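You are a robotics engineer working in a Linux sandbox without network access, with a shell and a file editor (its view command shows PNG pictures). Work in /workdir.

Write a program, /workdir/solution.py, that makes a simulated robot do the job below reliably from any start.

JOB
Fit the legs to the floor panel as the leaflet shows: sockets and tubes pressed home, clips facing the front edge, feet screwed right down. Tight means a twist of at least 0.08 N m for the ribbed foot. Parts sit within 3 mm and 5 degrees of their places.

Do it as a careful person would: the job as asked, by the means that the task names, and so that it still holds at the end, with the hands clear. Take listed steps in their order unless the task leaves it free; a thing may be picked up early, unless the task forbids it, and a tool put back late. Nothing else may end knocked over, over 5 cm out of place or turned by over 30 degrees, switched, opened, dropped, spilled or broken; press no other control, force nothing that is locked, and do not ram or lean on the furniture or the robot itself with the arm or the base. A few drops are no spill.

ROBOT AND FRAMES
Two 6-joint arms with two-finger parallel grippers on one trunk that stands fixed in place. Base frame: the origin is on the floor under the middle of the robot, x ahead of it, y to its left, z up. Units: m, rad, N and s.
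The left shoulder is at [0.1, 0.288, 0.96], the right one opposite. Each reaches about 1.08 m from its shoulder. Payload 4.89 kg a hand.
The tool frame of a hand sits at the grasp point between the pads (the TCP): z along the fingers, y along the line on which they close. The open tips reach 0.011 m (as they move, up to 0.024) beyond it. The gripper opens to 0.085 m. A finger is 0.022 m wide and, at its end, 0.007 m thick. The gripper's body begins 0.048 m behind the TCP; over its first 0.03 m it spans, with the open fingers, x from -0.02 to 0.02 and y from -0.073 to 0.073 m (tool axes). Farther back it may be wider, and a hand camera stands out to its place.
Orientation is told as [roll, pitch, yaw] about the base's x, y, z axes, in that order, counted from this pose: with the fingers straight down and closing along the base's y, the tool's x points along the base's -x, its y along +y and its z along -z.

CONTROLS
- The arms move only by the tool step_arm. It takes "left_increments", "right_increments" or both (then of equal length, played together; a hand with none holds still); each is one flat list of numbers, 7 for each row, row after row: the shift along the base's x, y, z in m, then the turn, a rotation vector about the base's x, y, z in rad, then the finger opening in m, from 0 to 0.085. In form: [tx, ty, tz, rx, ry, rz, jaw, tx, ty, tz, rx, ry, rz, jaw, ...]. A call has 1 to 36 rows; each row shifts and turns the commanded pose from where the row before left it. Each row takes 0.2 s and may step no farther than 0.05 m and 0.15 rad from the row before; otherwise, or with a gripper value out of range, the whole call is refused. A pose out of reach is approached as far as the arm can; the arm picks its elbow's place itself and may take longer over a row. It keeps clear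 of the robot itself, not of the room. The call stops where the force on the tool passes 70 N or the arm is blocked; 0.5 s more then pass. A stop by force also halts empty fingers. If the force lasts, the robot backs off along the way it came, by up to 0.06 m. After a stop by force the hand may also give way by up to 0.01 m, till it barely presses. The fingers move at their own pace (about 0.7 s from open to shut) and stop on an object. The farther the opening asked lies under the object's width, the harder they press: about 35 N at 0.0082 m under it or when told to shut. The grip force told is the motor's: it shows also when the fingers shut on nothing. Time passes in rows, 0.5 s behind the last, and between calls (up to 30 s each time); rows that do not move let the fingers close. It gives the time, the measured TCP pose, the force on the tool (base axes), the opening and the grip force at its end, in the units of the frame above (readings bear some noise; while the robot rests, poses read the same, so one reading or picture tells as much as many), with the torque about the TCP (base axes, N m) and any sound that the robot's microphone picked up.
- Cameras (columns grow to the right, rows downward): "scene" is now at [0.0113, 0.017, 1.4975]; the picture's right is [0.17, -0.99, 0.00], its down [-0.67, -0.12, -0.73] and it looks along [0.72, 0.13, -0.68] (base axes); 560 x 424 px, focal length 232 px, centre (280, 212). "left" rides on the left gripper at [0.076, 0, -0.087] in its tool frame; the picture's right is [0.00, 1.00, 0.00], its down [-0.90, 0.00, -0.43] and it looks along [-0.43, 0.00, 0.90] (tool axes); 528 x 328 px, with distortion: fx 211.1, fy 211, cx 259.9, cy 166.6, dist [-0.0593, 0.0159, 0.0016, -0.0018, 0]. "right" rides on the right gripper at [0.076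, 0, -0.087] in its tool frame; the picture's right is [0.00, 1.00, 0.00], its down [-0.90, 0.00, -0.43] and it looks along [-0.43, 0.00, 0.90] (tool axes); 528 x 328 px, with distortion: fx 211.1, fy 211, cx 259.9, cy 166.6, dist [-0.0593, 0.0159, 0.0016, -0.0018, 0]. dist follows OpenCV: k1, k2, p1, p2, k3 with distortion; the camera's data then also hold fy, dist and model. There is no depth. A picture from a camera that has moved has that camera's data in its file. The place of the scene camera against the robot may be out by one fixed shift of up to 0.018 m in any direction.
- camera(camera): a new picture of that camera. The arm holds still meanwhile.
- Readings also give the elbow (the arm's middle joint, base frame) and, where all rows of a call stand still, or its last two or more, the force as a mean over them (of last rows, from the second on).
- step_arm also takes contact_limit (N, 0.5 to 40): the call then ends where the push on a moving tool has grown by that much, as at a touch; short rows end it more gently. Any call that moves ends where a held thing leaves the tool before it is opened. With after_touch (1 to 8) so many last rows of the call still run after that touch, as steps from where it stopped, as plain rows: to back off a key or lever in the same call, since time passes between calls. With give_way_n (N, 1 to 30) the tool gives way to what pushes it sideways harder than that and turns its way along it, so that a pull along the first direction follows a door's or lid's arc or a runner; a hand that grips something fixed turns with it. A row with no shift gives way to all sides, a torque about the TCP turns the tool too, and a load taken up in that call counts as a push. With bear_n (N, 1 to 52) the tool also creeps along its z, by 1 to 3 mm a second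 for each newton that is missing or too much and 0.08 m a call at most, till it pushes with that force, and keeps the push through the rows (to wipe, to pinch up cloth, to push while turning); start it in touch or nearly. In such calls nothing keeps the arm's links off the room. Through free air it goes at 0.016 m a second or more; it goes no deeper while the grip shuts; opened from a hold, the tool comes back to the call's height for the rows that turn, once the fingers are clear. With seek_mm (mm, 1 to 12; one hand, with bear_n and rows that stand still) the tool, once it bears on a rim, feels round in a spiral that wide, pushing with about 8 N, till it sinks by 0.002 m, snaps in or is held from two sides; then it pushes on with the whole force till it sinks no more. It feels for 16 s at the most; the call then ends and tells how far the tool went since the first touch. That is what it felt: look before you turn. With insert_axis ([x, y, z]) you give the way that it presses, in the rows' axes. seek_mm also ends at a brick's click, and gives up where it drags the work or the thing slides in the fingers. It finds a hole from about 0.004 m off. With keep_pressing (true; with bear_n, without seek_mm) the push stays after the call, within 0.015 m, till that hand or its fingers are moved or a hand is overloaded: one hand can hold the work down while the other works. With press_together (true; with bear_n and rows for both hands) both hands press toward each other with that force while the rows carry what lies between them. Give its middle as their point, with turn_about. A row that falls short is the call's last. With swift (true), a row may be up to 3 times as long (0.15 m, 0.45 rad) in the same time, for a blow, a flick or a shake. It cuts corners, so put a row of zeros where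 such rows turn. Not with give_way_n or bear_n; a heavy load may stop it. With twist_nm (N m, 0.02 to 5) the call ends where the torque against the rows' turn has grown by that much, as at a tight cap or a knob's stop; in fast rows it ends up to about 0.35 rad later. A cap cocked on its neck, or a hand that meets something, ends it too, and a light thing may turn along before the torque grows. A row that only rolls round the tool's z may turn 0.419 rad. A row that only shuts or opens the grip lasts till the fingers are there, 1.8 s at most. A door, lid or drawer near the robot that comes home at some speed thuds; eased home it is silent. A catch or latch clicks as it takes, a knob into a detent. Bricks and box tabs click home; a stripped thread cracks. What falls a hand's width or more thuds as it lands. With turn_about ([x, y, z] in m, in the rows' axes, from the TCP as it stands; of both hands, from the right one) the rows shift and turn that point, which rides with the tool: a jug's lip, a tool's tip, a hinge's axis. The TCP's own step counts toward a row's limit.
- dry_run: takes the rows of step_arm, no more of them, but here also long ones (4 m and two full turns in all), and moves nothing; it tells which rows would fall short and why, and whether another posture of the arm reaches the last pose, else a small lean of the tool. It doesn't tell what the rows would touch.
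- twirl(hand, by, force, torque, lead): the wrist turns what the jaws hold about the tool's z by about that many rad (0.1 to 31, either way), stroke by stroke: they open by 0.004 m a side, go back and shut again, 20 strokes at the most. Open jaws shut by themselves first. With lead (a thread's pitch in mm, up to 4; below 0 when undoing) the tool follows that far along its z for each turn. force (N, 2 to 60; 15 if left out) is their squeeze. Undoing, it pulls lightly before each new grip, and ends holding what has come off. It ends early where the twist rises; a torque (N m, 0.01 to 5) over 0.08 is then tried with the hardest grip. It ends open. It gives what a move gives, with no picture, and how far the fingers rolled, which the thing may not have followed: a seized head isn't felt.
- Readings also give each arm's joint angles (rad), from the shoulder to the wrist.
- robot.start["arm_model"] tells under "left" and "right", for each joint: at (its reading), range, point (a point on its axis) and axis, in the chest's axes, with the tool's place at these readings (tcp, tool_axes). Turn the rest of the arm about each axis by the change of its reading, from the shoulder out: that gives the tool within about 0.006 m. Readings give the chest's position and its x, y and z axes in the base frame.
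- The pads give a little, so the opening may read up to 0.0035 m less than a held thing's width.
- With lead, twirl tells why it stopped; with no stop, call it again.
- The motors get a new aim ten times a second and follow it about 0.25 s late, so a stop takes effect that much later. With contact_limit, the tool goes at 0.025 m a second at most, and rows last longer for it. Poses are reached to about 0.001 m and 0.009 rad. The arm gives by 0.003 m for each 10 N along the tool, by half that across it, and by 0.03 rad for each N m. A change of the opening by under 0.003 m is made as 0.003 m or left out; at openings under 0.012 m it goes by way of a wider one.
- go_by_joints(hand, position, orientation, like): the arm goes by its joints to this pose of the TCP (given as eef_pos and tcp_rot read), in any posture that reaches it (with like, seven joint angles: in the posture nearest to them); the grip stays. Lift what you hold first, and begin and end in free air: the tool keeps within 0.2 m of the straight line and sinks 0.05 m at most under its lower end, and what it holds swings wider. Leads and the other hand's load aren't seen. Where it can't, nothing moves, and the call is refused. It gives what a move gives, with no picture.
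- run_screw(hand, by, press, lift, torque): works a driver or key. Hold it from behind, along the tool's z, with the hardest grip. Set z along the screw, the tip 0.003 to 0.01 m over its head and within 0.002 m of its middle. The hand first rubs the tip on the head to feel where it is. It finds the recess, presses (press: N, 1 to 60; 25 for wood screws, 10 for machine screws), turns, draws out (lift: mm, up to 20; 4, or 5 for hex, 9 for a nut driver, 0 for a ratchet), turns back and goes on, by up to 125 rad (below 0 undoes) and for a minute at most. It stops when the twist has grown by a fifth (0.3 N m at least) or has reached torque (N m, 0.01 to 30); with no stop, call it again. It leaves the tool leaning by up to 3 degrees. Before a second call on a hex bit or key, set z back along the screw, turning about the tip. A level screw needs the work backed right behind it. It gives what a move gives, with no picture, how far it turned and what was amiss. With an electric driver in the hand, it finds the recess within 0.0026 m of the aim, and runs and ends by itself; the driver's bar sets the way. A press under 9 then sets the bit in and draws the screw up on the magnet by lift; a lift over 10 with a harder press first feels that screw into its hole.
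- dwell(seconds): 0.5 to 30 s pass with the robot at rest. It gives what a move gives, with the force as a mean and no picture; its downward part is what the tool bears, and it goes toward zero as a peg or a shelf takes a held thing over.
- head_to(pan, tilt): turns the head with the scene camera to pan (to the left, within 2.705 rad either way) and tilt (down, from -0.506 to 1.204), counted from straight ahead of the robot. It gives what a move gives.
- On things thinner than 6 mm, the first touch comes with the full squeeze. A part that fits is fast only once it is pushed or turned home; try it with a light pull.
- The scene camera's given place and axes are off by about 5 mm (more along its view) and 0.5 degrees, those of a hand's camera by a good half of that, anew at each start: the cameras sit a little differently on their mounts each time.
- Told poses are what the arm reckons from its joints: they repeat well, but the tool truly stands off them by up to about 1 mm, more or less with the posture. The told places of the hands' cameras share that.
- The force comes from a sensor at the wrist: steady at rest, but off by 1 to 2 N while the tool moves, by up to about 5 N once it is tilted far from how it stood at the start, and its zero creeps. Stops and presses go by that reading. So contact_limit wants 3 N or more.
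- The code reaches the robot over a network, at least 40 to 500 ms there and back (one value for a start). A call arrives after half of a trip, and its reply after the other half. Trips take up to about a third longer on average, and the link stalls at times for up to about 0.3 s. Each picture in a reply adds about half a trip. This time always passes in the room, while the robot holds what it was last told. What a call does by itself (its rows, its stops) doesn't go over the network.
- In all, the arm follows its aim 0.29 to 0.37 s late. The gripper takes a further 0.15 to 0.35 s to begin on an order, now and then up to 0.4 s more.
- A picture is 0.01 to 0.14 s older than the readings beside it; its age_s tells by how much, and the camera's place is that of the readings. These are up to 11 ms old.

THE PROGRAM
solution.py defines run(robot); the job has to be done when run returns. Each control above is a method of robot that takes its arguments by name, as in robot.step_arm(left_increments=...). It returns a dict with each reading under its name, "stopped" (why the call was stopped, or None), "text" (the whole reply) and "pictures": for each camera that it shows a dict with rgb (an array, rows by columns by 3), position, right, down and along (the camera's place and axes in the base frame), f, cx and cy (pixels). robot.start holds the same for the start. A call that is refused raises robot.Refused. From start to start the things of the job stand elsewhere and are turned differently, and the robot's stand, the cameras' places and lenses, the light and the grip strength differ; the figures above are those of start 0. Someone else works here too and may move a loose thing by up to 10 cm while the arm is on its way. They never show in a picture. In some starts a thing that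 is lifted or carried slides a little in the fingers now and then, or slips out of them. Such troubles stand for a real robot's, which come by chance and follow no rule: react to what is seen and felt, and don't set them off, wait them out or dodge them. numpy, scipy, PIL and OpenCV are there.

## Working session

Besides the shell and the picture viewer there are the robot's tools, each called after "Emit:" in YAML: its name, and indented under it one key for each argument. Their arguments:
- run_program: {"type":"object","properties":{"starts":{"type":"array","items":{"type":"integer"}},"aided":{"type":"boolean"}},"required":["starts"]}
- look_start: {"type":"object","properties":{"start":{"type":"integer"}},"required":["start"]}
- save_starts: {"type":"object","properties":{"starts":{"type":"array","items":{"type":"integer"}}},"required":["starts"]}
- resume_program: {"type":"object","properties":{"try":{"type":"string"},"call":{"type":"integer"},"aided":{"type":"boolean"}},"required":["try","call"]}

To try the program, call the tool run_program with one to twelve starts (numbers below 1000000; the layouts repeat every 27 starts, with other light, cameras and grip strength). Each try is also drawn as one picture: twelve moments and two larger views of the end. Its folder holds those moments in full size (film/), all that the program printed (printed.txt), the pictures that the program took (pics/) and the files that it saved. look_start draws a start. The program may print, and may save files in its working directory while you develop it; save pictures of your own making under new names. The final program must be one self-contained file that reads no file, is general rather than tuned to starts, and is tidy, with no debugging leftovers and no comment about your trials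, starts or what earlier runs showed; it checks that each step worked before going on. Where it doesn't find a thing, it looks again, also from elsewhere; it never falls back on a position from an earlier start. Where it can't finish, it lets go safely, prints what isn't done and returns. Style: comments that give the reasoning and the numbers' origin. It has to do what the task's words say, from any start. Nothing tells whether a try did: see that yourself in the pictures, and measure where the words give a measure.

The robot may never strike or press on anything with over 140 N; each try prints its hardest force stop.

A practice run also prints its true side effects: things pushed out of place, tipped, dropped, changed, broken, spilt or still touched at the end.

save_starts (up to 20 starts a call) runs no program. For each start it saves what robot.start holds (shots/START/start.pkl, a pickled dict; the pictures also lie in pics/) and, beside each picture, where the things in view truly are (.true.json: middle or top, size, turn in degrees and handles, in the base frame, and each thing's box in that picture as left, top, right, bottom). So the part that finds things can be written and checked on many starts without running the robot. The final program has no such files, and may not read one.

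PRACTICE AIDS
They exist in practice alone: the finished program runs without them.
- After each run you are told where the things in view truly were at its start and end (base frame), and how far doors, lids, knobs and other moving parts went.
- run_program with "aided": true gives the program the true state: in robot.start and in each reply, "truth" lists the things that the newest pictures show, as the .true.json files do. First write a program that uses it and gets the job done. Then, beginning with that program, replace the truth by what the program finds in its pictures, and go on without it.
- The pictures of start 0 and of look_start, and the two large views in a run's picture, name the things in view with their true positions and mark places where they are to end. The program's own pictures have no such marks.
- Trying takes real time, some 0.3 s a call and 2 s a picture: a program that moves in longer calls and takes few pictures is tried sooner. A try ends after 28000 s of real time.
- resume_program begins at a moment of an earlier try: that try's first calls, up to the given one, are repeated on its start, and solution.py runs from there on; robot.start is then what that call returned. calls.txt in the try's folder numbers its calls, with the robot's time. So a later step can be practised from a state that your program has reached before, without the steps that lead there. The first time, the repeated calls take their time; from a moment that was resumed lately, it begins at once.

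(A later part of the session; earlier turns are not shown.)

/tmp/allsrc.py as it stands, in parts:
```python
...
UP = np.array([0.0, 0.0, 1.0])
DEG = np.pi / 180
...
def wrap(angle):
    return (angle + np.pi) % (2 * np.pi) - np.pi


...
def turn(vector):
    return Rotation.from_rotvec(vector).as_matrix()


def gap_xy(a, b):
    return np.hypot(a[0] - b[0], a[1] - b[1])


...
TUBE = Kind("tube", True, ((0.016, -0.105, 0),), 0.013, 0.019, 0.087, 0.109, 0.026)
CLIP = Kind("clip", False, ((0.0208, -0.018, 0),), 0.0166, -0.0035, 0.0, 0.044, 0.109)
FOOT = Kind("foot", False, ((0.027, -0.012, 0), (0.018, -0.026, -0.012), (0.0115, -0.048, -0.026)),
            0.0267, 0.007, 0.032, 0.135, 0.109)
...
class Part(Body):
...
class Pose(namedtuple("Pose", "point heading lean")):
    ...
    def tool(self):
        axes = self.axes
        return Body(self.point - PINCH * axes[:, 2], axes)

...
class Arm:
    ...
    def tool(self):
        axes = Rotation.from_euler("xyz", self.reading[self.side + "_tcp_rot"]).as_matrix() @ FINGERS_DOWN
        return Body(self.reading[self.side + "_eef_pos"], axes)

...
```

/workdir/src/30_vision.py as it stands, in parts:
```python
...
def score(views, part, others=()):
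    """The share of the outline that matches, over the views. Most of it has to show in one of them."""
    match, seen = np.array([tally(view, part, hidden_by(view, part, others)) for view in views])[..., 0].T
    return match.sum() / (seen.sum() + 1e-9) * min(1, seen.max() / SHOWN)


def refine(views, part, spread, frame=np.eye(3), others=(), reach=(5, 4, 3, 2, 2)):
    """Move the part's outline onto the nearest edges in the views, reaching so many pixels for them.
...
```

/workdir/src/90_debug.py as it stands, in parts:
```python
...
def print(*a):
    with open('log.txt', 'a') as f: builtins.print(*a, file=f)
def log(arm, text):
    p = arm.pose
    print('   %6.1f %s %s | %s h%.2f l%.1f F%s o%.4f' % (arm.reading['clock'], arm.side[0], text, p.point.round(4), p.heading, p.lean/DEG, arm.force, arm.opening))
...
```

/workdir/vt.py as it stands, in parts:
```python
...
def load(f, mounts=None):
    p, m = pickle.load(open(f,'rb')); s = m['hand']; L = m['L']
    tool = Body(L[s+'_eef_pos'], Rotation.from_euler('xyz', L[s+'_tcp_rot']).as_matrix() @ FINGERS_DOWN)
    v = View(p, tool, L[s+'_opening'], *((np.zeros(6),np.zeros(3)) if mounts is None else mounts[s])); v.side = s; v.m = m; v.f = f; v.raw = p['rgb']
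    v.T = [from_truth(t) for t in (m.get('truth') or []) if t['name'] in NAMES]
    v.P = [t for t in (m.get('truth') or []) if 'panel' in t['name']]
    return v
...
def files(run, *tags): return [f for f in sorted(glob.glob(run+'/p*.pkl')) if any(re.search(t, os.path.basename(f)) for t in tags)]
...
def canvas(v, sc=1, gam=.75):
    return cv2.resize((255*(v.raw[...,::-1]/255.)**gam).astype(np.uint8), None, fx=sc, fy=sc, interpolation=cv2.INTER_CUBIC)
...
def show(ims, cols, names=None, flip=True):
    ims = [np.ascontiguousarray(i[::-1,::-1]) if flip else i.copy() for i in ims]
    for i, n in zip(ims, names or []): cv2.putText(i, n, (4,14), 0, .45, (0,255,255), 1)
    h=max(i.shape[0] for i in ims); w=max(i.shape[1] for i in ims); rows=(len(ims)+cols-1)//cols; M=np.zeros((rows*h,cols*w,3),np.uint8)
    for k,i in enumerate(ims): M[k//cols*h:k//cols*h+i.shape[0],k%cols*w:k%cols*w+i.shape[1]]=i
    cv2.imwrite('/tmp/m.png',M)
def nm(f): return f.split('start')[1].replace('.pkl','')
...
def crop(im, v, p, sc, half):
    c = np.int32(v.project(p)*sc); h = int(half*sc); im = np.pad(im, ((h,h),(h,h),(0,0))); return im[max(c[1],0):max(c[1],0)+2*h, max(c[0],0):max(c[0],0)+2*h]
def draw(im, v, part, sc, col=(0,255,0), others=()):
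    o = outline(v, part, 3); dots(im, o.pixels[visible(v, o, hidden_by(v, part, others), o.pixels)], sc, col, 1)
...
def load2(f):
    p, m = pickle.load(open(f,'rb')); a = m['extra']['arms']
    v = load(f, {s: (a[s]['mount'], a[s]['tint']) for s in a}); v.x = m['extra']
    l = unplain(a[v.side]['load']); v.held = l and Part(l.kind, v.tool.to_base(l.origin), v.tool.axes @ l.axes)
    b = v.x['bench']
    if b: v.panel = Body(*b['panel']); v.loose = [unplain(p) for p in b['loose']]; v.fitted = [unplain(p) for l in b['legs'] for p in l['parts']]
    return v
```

```bash
cd /workdir && echo 22; sed -n '/^foot rear right/,/^foot rear left/p' runs/037_start22/log.txt | cut -c1-150; echo 23;  grep -B3 -A12 TROUBLE runs/037_start23/log.txt | cut -c1-170
```

```text
22
foot rear right
      p039 near [0.8 0.8 1. ] foot [ 0.8191 -0.0921  0.8019] err [-0.9 -0.1 -0.1] tilt 0.0/0
      p040 held [0.73 0.59 0.67] foot [0.8778 0.039  0.9906] err [ 0.1 -0.7 -1.4] tilt 1.0/1
      p040 leg [0.95 0.94 0.71] tube [0.8898 0.0342 0.8783] err [-0.2 -0.8 -0.7] tilt 0.0/0
    601.1 l miss [ 0.3 -0.2  0. ] | [0.8886 0.0349 0.9244] h-0.26 l6.0 F[0.1 0.  0. ] o0.0539
    602.5 l peck 0 touched False depth 3.5 [-0.1  0.   0.1] | [0.8888 0.0349 0.9169] h-0.26 l6.0 F[0.  0.  0.1] o0.0539
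    605.4 l strokes 0.26 0.66 -1.54 | [0.8852 0.0368 0.9602] h-0.26 l5.9 F[ 0.4 -0.2 -0.8] o0.0665
    612.9 l top 0.1 | [0.8956 0.039  0.9344] h0.66 l14.9 F[0.1 0.  0.1] o0.0364
    617.6 l left 15.0 sank 1.0 [-2.7 -0.2  4.4] ['snap'] | [0.8893 0.0262 0.9334] h-1.54 l15.1 F[-1.7 -0.9  3.5] o0.0364
    627.5 l left 13.6 sank 1.4 [-1.7 -0.5  4.7] ['snap'] | [0.8893 0.0262 0.932 ] h-1.54 l15.0 F[-0.7 -1.2  3.8] o0.0364
    637.4 l left 12.4 sank 1.2 [-1.1 -0.9  3.4] ['snap'] | [0.8892 0.026  0.9308] h-1.54 l15.1 F[-0.1 -1.6  2.5] o0.0364
    647.4 l left 10.9 sank 1.5 [-1.4 -0.3  3.8] ['snap'] | [0.8892 0.0262 0.9293] h-1.54 l15.0 F[-0.4 -1.   2.9] o0.0364
    657.3 l left 10.0 sank 0.9 [-1.6 -0.3  3.9] ['snap'] | [0.8894 0.0264 0.9284] h-1.54 l15.1 F[-0.6 -1.   3. ] o0.0364
    667.2 l left 8.6 sank 1.4 [-1.2 -0.4  3.9] ['snap'] | [0.8895 0.0265 0.927 ] h-1.55 l15.2 F[-0.2 -1.1  3. ] o0.0364
    677.3 l left 7.4 sank 1.2 [-2.7  0.3  4.9] ['snap'] | [0.8893 0.0264 0.9258] h-1.54 l15.0 F[-1.7 -0.4  4. ] o0.0364
    687.4 l left 6.2 sank 1.2 [-1.1 -0.3  3.7] ['snap'] | [0.8897 0.0264 0.9246] h-1.54 l15.0 F[-0.1 -1.   2.8] o0.0364
    697.3 l left 4.8 sank 1.4 [-1.7  0.1  3.8] ['snap'] | [0.8894 0.0264 0.9232] h-1.54 l15.2 F[-0.7 -0.6  2.9] o0.0364
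    707.2 l left 3.6 sank 1.2 [-1.4 -0.1  4.5] ['snap'] | [0.8895 0.0265 0.922 ] h-1.54 l15.0 F[-0.4 -0.8  3.6] o0.0364
    717.4 l left 2.5 sank 1.1 [-1.5 -0.1  3.5] ['snap'] | [0.8895 0.0266 0.9209] h-1.54 l15.1 F[-0.5 -0.8  2.6] o0.0364
    727.3 l left 1.2 sank 1.3 [-1.5  0.3  4.2] ['snap'] | [0.8898 0.0263 0.9196] h-1.54 l15.1 F[-0.5 -0.4  3.3] o0.0364
    737.3 l left 0.2 sank 1.0 [-1.8 -1.2  4.2] ['snap'] | [0.8895 0.0265 0.9186] h-1.54 l15.2 F[-0.8 -1.9  3.3] o0.0364
    747.2 l left 0.4 sank -0.2 [-1.9 -0.5  3.4] ['snap'] | [0.8893 0.0264 0.9188] h-1.54 l15.1 F[-0.9 -1.2  2.5] o0.0364
      p041 leg [0.76 0.76 1.  ] foot [0.8885 0.0345 0.9047] err [-1.4 -0.5 -1.3] tilt 0.3/0
    754.2 l off 0.28 (middle -0.46) | [0.89   0.0343 0.8976] h-0.24 l14.6 F[ 0.4 -0.8 -0.5] o0.0683
    758.1 l off -0.05 (middle -0.46) | [0.8887 0.035  0.8979] h-0.24 l14.7 F[ 0.9 -0.4 -0.1] o0.0683
    760.6 l gripped [-0.1  0.3  0. ] ['snap'] | [0.8887 0.0351 0.8981] h-0.23 l14.7 F[ 1.1 -0.1 -0.1] o0.0539
    761.8 l twist 0.06 [-0.2  0.5 -1.7] | [0.8886 0.0351 0.898 ] h-0.25 l14.7 F[0.8 0.1 1.6] o0.0539
    763.0 l twist 0.10 [-0.4 -0.1 -0.4] | [0.8885 0.0352 0.898 ] h-0.27 l14.7 F[ 1.1 -0.6  0.4] o0.0539
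    764.1 l twist 0.11 [-0.  -0.1  0. ] | [0.8885 0.0351 0.898 ] h-0.29 l14.7 F[ 0.9 -0.5 -0.1] o0.0539
    765.3 l twist 0.12 [ 0.2 -0.7 -0.1] | [0.8886 0.0351 0.898 ] h-0.31 l14.7 F[ 0.5 -1.   0. ] o0.0539
    766.5 l twist 0.11 [ 0.4  0.1 -0.1] | [0.8887 0.0351 0.898 ] h-0.33 l14.7 F[ 0.5 -0.2 -0.1] o0.0539
      [call 332 767.6 heard 'pop']
    767.6 l twist 0.01 [ 1.4  0.5 -0. ] | [0.8886 0.0343 0.898 ] h-0.35 l14.6 F[-0.2  0.5 -0.4] o0.0539
      [call 333 769.2 heard 'snap']
    770.7 l tight False ['snap', 'pop', 'snap'] | [0.8882 0.0347 0.9443] h-0.35 l14.7 F[ 0.1 -0.5 -0.2] o0.0683
    770.7 l strokes 0.26 0.71 -1.54 | [0.8882 0.0347 0.9443] h-0.35 l14.7 F[ 0.1 -0.5 -0.2] o0.0683
    783.7 l top -0.2 | [0.8939 0.0392 0.9185] h0.71 l15.3 F[ 0.3 -0.3 -0.1] o0.0364
    788.6 l left 0.3 sank 0.1 [-0.7 -2.6  6.3] ['snap', 'pop', 'snap'] | [0.8877 0.0257 0.9184] h-1.54 l15.5 F[ 0.3 -2.8  6.1] o0.0364
      p042 leg [0.75 0.75 1.  ] foot [0.8883 0.0344 0.9046] err [-1.6 -0.6 -0.4] tilt 0.2/0
    795.6 l off 0.36 (middle -0.46) | [0.8886 0.0345 0.8976] h-0.21 l14.8 F[ 0.3 -0.9 -0.7] o0.0683
    799.7 l off 0.51 (middle -0.46) | [0.8888 0.0343 0.8977] h-0.21 l14.8 F[ 0.3 -0.1  0.4] o0.0683
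    803.3 l off -0.54 (middle -0.46) | [0.8887 0.0354 0.8978] h-0.21 l14.8 F[ 0.7 -0.2  0.4] o0.0683
    806.8 l off 0.68 (middle -0.46) | [0.8885 0.0342 0.8973] h-0.21 l14.8 F[ 0.2  0.2 -0.2] o0.0683
    812.6 l gripped [-0.4 -0.  -0.1] ['snap', 'pop', 'snap'] | [0.8883 0.0353 0.8981] h-0.21 l14.8 F[-0.1 -0.4  0.6] o0.0532
    813.8 l twist 0.13 [-0.  -0.3  0.1] | [0.8883 0.0352 0.8981] h-0.23 l14.8 F[-0.4 -0.6  0.3] o0.0532
    814.9 l twist 0.15 [-0.3 -0.2  0.5] | [0.8883 0.0353 0.8981] h-0.25 l14.9 F[ 0.  -0.6  0. ] o0.0532
    816.1 l twist 0.16 [-0.2 -0.2  0.6] | [0.8882 0.0352 0.8981] h-0.27 l14.9 F[-0.1 -0.6 -0.1] o0.0532
    817.3 l twist 0.16 [-0.6  0.1  1. ] | [0.8882 0.0353 0.898 ] h-0.28 l14.9 F[ 0.4 -0.4 -0.4] o0.0532
    818.5 l twist 0.14 [-0.4  0.6  0.1] | [0.8882 0.0353 0.898 ] h-0.31 l14.9 F[0.2 0.1 0.4] o0.0532
    819.7 l twist 0.14 [-0.1  0.4  0.2] | [0.8882 0.0353 0.898 ] h-0.33 l14.9 F[-0.1  0.   0.2] o0.0532
    820.8 l twist 0.16 [-0.4 -0.   0.5] | [0.8882 0.0355 0.898 ] h-0.35 l14.9 F[ 0.1 -0.5  0. ] o0.0532
    822.0 l twist 0.18 [-0.5 -0.5  0.3] | [0.8882 0.0354 0.898 ] h-0.36 l14.9 F[-0.1 -1.   0.2] o0.0532
    823.2 l twist 0.17 [-0.8  0.1  0.6] | [0.8881 0.0355 0.898 ] h-0.39 l14.9 F[ 0.5 -0.6  0. ] o0.0532
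    824.4 l twist 0.19 [-0.9  0.4  0.6] | [0.8881 0.0355 0.898 ] h-0.40 l14.9 F[ 0.7 -0.3  0. ] o0.0532
      [call 366 825.5 heard 'pop']
    825.5 l twist 0.02 [0.1 1.3 0.7] | [0.8883 0.0348 0.8981] h-0.43 l14.8 F[ 0.2  0.9 -0.3] o0.0532
      [call 367 827.3 heard 'snap']
    828.7 l tight False ['snap', 'pop', 'snap', 'pop', 'snap'] | [0.8881 0.035  0.9438] h-0.43 l14.7 F[-0.4  0.6 -0.7] o0.0679
    828.7 l strokes 0.26 0.71 -1.54 | [0.8881 0.035  0.9438] h-0.43 l14.7 F[-0.4  0.6 -0.7] o0.0679
    839.5 l top -0.2 | [0.894  0.0393 0.9184] h0.71 l15.0 F[1.8 0.3 1.6] o0.0360
    844.4 l left 0.1 sank 0.2 [-1.   0.1  3.5] ['snap', 'pop', 'snap', 'pop', 'snap'] | [0.8883 0.0261 0.9182] h-1.53 l15.0 F[0.3 0.4 3.4] o0.0360
      p043 leg [0.75 0.75 1.  ] foot [0.8889 0.0342 0.9044] err [-1.  -0.8 -0.6] tilt 0.2/0
    851.4 l off 0.40 (middle -0.46) | [0.8884 0.0344 0.897 ] h-0.21 l14.9 F[ 0.4 -0.4  0.3] o0.0679
    855.4 l off -0.10 (middle -0.46) | [0.8894 0.0347 0.8974] h-0.21 l14.9 F[-0.1  0.4  0.3] o0.0679
    857.8 l gripped [ 0.2 -0.   0.4] ['snap', 'pop', 'snap', 'pop', 'snap'] | [0.8894 0.0348 0.8978] h-0.21 l14.9 F[-0.2  0.4 -0.1] o0.0536
    859.0 l twist 0.42 [0.  0.  0.1] | [0.8894 0.0349 0.8978] h-0.21 l14.9 F[-0.1  0.4  0.2] o0.0536
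    862.0 l tight True ['snap', 'pop', 'snap', 'pop', 'snap'] | [0.8884 0.0344 0.9437] h-0.23 l14.9 F[ 0.4 -0.5  0.5] o0.0683
   leg rear right [-0.3 -0.2  0. ] ['snap', 'pop', 'snap', 'pop', 'snap']
foot rear left
23
   leg front right [ 0.6 -0.1  0. ] ['snap', 'pop', 'snap']
clip front left
      p034 near [0.17 0.37 1.  ] NONE
TROUBLE the clip is no longer where it was
clip front left
      p037 near [0.97 0.97 1.  ] clip [0.915  0.5528 0.77  ] err [0.3 0.8 0. ] tilt 0.0/0 dyaw 0.5
      p038 held [0.89 0.89 0.88] clip [0.7892 0.3048 0.9626] err [ 0.1  0.9 -0.4] tilt 0.6/0 dyaw -0.3
      p038 leg [0.79 0.79 0.68] tube [0.7498 0.3052 0.8789] err [-0.2  0.2 -0.1] tilt 0.0/0
    502.6 l miss [0.  0.9 0.2] | [0.75   0.3043 0.903 ] h0.02 l0.2 F[0.5 0.2 0.3] o0.0414
      [call 272 503.9 heard 'pop']
      [call 273 507.5 heard 'snap']
    509.2 l peck 0 touched True depth 59.7 [ 0.6  3.5 -0.9] | [0.7501 0.3051 0.8395] h0.02 l0.1 F[ 1.1  3.7 -0.6] o0.0414
   leg front left [0.3 0.4 0. ] ['snap', 'pop', 'snap']
foot rear right
      p039 near [0.83 0.83 1.  ] foot [ 0.8205 -0.0913  0.802 ] err [0.5 0.7 0. ] tilt 0.0/0
      p040 held [0.67 0.65 0.67] foot [0.879  0.039  0.9916] err [ 1.2  1.1 -0.4] tilt 0.6/0
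```

```bash
cd /workdir && grep -n -B6 -A8 "left the tool" runs/025_start4/log.txt 2>/dev/null | cut -c1-220 | head -40; sed -n '245,252p' runs/037_start22/calls.txt | cut -c1-260; ls runs/025_start4 | head -40 | tr '\n' ' '; python3 - <<'EOF'
import pickle, numpy as np
st=pickle.load(open('/workdir/shots/0/start.pkl','rb'))
print(st['arm_model']['left']['range'])
EOF
```

```text
1-{'name': 'plinth clip', 'centre': [0.905, 0.559, 0.766], 'size': [0.044, 0.056, 0.028], 'yaw': 96.0, 'tilt': 0, 'foot_top_z': [0.752, 0.78]}
2-{'name': 'plinth clip', 'centre': [0.913, -0.208, 0.766], 'size': [0.044, 0.056, 0.028], 'yaw': -90.0, 'tilt': 0, 'foot_top_z': [0.752, 0.78]}
3-14 parts
4-socket rear right
5-     86.4 l hover | [ 0.727  -0.0914  0.8269] h-0.48 l5.8 F[ 0.1  1.  -0.9] o0.0625
6:      [call 43 96.5 STOP stopped in row 7 (left hand): the held thing left the tool; the commanded pose is now the measured one]
7:TROUBLE the left arm was stopped: stopped in row 7 (left hand): the held thing left the tool; the commanded pose is now the measured one
8-   load at trouble 0.0
9-   CHANGED lost 48 0.1354 {'name': 'leg socket', 'centre': [0.771, -0.059, 0.771], 'yaw': -108.0, 'tilt': 26, 'foot_top_z': [0.737, 0.806]}
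10-   CHANGED lost 51 0.1354 {'name': 'leg socket', 'centre': [0.771, -0.059, 0.771], 'yaw': -108.0, 'tilt': 26, 'foot_top_z': [0.737, 0.806]}
11-socket rear right
12-    123.8 l hover | [ 0.7265 -0.1872  0.8268] h-0.57 l6.1 F[ 0.2 -0.2 -0.3] o0.0622
13-    135.0 l held [-0.2  0.2  0.4] tilt 0 dyaw 0.0 | [0.8893 0.0352 0.8597] h-0.26 l6.1 F[ 0.5 -0.6 -1.1] o0.0407
14-    138.7 l miss [-0.4 -0.2 -0. ] | [0.8903 0.0356 0.8031] h-0.26 l6.1 F[ 0.1 -0.2 -0.9] o0.0407
15-    142.4 l touch 1.3 mm high | [0.8903 0.0358 0.7894] h-0.26 l5.9 F[0.4 0.3 0.9] o0.0407
245 518.6 s step_arm
246 519.8 s step_arm
247 522.4 s step_arm
248 524.9 s step_arm
249 526.6 s step_arm
250 528.3 s step_arm
251 530.3 s step_arm
252 531.9 s step_arm
calls.txt film film.png log.txt p001_scene.pkl p002_survey.pkl p003_survey.pkl p004_cal.pkl p005_cal.pkl p006_cal.pkl p007_cal.pkl p008_cal.pkl p009_cal.pkl p010_survey.pkl p011_survey.pkl p012_cal.pkl p013_cal.pkl p014_cal.pkl p015_cal.pkl p016_cal.pkl p017_cal.pkl p018_socket_near.pkl p019_lost.pkl p020_lost.pkl p021_socket_near.pkl p022_socket_held.pkl p023_done.pkl p024_socket_near.pkl p025_socket_held.pkl p026_done.pkl p027_lost.pkl p028_lost.pkl p029_lost.pkl p030_lost.pkl p031_socket_near.pkl p032_socket_held.pkl p033_done.pkl p034_tube_near.pkl p035_tube_held.pkl p036_done.pkl [[-2.96706, 2.96706], [-1.65806, 1.95477], [0.0, 0.0], [0.03491, 2.86234], [-1.15192, 4.76475], [-2.96706, 2.96706], [-3.05433, 3.05433]]
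```

```bash
cd /workdir && cat > /tmp/t22.py <<'EOF'
from vt import *
np.set_printoptions(suppress=True, linewidth=200, precision=2)
ims=[];N=[]
for R in sorted(glob.glob('/workdir/runs/03[67]_*')):
  for f in files(R,'final'):
    v=load2(f); c=[p for p in v.fitted if p.kind is CLIP]; p=min(c,key=lambda p:gap_xy(p.origin,v.tool.origin))
    t=min([q for q in v.T if q.kind is CLIP],key=lambda q:gap_xy(q.origin,p.origin))
    oth=[q for q in v.fitted if q.kind is FOOT]+[Part(TUBE,q.origin) for q in v.fitted if q.kind is TUBE and gap_xy(q.origin,p.origin)>.01]
    g=[Part(CLIP,p.origin,turn(UP*(np.pi+a*DEG))) for a in range(-180,180,4)]
    b=max(g,key=lambda q:score([v],q,oth))
    r=refine([v],b,[.0015,.0015,.0005,0,0,.1],others=oth)
    print(nm(f),'score %.2f'%score([v],r,oth),'seen %.1f true %.1f'%(wrap(r.heading-np.pi)/DEG,wrap(t.heading-np.pi)/DEG),(r.origin-t.origin)*1000)
    im=canvas(v,2.5,.8); draw(im,v,r,2.5,others=oth); ims.append(crop(im,v,p.origin,2.5,55)); N.append(nm(f))
show(ims[6:16],5,N[6:16])
EOF
./py /tmp/t22.py
```

```text
17/p048_final score 0.65 seen -0.1 true 0.0 [-0.06 -0.68 -0.47]
17/p049_final score 0.72 seen -1.2 true -1.0 [-0.31 -0.01 -0.48]
18/p048_final score 0.63 seen -1.0 true -1.0 [ 0.22  0.96 -1.09]
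18/p049_final score 0.66 seen 0.2 true 0.0 [ 0.07  0.39 -1.  ]
19/p049_final score 0.65 seen 1.7 true 1.0 [ 1.18 -0.46 -0.16]
19/p050_final score 0.69 seen -0.3 true -1.0 [ 1.63  0.1  -0.12]
20/p049_final score 0.65 seen -1.3 true -1.0 [-1.22 -0.71 -0.81]
20/p050_final score 0.67 seen -0.1 true 0.0 [ 0.05 -0.65 -0.64]
21/p049_final score 0.64 seen -7.5 true -8.0 [-0.11  0.84 -0.34]
21/p050_final score 0.67 seen -0.3 true 0.0 [-0.45  0.03 -0.37]
22/p053_final score 0.65 seen -0.4 true 0.0 [-0.12 -0.65 -0.57]
22/p054_final score 0.69 seen -1.8 true -2.0 [ 0.11 -0.59 -0.52]
23/p053_final score 0.64 seen 0.3 true 0.0 [-0.71 -0.32 -0.1 ]
23/p054_final score 0.69 seen 0.8 true 0.0 [ 0.72  0.01 -0.05]
24/p050_final score 0.66 seen -1.9 true -2.0 [-0.43 -0.83 -0.48]
24/p051_final score 0.68 seen -0.6 true -1.0 [ 0.45 -0.53 -0.53]
25/p048_final score 0.62 seen -1.3 true -1.0 [ 0.79  0.13 -0.52]
25/p049_final score 0.70 seen -2.8 true -3.0 [ 0.22 -1.03 -0.51]
26/p049_final score 0.64 seen -2.4 true -2.0 [ 1.01 -0.38 -0.37]
26/p050_final score 0.67 seen -3.7 true -3.0 [ 0.32  0.14 -0.38]
```

View /tmp/m.png

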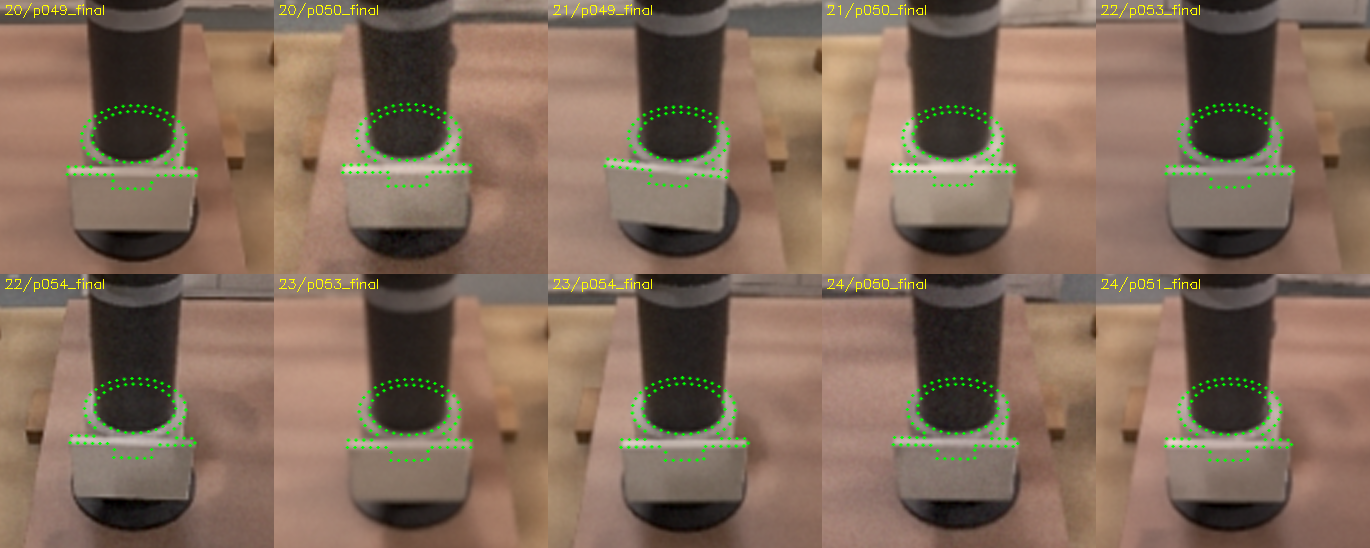

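```bash
cd /workdir && python3 - <<'EOF'
import re,glob
for R in sorted(glob.glob('runs/03[67]_*')):
    txt=open(R+'/log.txt').read()
    for blk in re.split(r'\n(?=foot )',txt)[1:]:
        name=blk.split('\n')[0][5:]; out=''; pend=''
        for l in blk.split('\n'):
            m=re.search(r"heard '(.*)'",l)
            if m: pend+=m.group(1)[0].upper()
            m=re.search(r'left (\S+) sank (\S+) \[(.*?)\]',l)
            if m:
                f=[float(x) for x in m.group(3).split()]
                if pend or len(out)<60 and 'r' not in out[:0] and name!='rear right': out+=' %s%.1f(%.0f,%.0f)'%(pend,float(m.group(1)),(f[0]**2+f[1]**2)**.5,f[2])
                pend=''
            elif re.search(r'peck|pressed|tight|top ',l) and pend: out+=' [%s@%s]'%(pend,l.split()[2]); pend=''
        print(R[-2:],name[0]+name.split()[1][0],out)
EOF
```

```text
17 rr 
17 rl  12.9(0,3) P9.4(1,4) 6.2(1,4) 2.6(1,4) 0.4(0,3) -0.1(0,3) [S@pressed]
17 fr  12.4(1,4) 9.0(1,3) 5.2(1,3) 1.7(1,4) 0.0(0,5) 0.2(0,3)
17 fl  P12.6(1,4) 8.9(1,4) 6.1(1,3) 2.2(1,4) 0.0(1,3) -0.2(0,3) [S@pressed]
18 rr  [P@peck] [S@top]
18 rl  [P@peck] [S@top] 12.2(0,4) 8.9(1,3) 5.3(0,4) 1.7(1,4) -0.2(1,4)
18 fr  P12.5(1,3) 9.6(1,5) 5.8(1,4) 2.5(2,4) 0.2(0,3) 0.1(0,3) [S@pressed]
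18 fl  P12.7(1,4) SP9.0(1,4) 5.7(1,4) 2.0(1,5) 0.2(0,2) -0.2(1,3) [S@pressed]
19 rr 
19 rl  P13.3(1,4) SP10.0(1,5) 7.9(1,7) 5.4(1,6) 3.2(2,6) 1.3(1,6) 1.7(1,8) [S@pressed]
19 fr  P12.7(1,5) SP9.2(1,2) SP6.1(1,6) 2.4(1,3) 0.1(1,3) -0.0(1,3) [S@pressed]
19 fl  P12.9(1,6) S9.2(0,3) P6.6(1,5) 4.5(2,7) 1.6(1,6) 1.6(1,7) 1.1(0,6) [S@pressed]
20 rr  [PS@tight] [P@top] S-0.3(3,2)
20 rl  12.6(1,3) 8.9(1,4) 5.3(2,3) 1.7(2,4) -0.1(1,5) -0.1(1,3)
20 fr  12.6(2,4) PS9.3(3,4) P6.1(1,4) 2.5(2,4) 0.4(0,3) 0.3(1,3) [S@pressed]
20 fl  12.4(1,3) 8.9(2,4) 5.2(0,6) 1.9(1,3) 0.0(0,3) -0.1(0,3)
21 rr  [P@top] [S@pressed] [PS@tight] P0.9(2,3) SP0.0(1,4) [S@pressed]
21 rl  12.5(1,3) 9.0(2,4) 5.1(1,4) 1.8(1,2) -0.3(0,3) -0.2(0,4)
21 fr  [P@peck] [S@top] P14.3(2,8) 11.6(1,6) 9.1(1,4) 6.4(1,6) 3.8(2,5) [S@pressed]
21 fl  P12.9(1,4) S9.0(0,3) 5.6(0,5) 2.2(1,3) 0.1(0,3) -0.0(1,3)
22 rr  [PS@tight] [PS@tight]
22 rl  12.6(2,4) 9.3(0,4) 5.8(0,2) 2.2(0,3) -0.0(0,4) -0.1(0,3)
22 fr  12.4(0,3) P9.1(1,5) 5.4(1,3) 1.9(0,4) -0.1(0,5) -0.2(1,2) [S@pressed]
22 fl  P12.4(1,4) 9.2(0,4) 6.2(1,5) 2.8(1,4) 0.4(1,0) -0.2(0,3) [S@pressed]
23 rr  P12.0(1,3) [S@pressed]
23 rl  P12.6(2,4) 9.4(0,4) 6.4(2,3) 2.6(0,4) 0.3(0,4) 0.2(1,3) [S@pressed]
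23 fr  12.7(1,4) PS9.0(1,2) P5.7(1,4) 2.1(1,4) -0.2(1,5) 0.1(1,3) [S@pressed]
23 fl  [PS@top] P12.7(1,5) 10.2(2,6) 7.0(0,4) 3.7(0,5) 0.8(1,5) 0.5(1,-0) [S@pressed] [P@tight] [S@pressed]
24 rr  [PS@tight]
24 rl  12.3(1,4) 8.6(2,4) 5.1(1,2) 1.6(2,5) -0.3(0,3) -0.5(1,6)
24 fr  [P@peck] [S@top] 12.7(1,4) P9.5(1,4) 6.1(1,4) 3.0(1,4) 0.3(1,5) [S@pressed]
24 fl  12.5(1,4) 8.9(1,4) 5.5(3,5) 1.9(0,4) -0.0(0,2) -0.2(1,2)
25 rr 
25 rl  12.8(1,4) 9.1(1,3) 5.4(2,3) P2.1(1,3) S-0.1(0,4) -0.1(0,3)
25 fr  12.4(0,4) P9.3(1,4) 5.5(1,4) 1.9(0,4) -0.1(1,2) -0.3(0,4) [S@pressed]
25 fl  12.3(1,4) 8.7(1,4) 5.3(1,2) 1.7(1,4) -0.3(2,5) -0.3(0,3)
26 rr 
26 rl  [PS@top] 12.7(1,4) P9.1(1,4) 6.0(2,5) 2.5(1,4) -0.0(1,3) -0.1(1,2) [S@pressed]
26 fr  P12.6(1,4) S8.9(1,4) P5.6(1,4) 2.0(1,4) -0.2(1,3) -0.1(1,3) [S@pressed]
26 fl  P13.3(1,5) 10.8(1,6) 8.5(1,4) 5.9(1,6) 2.9(1,5) 1.6(1,8) 2.1(1,8) [S@pressed] [PS@tight]
```

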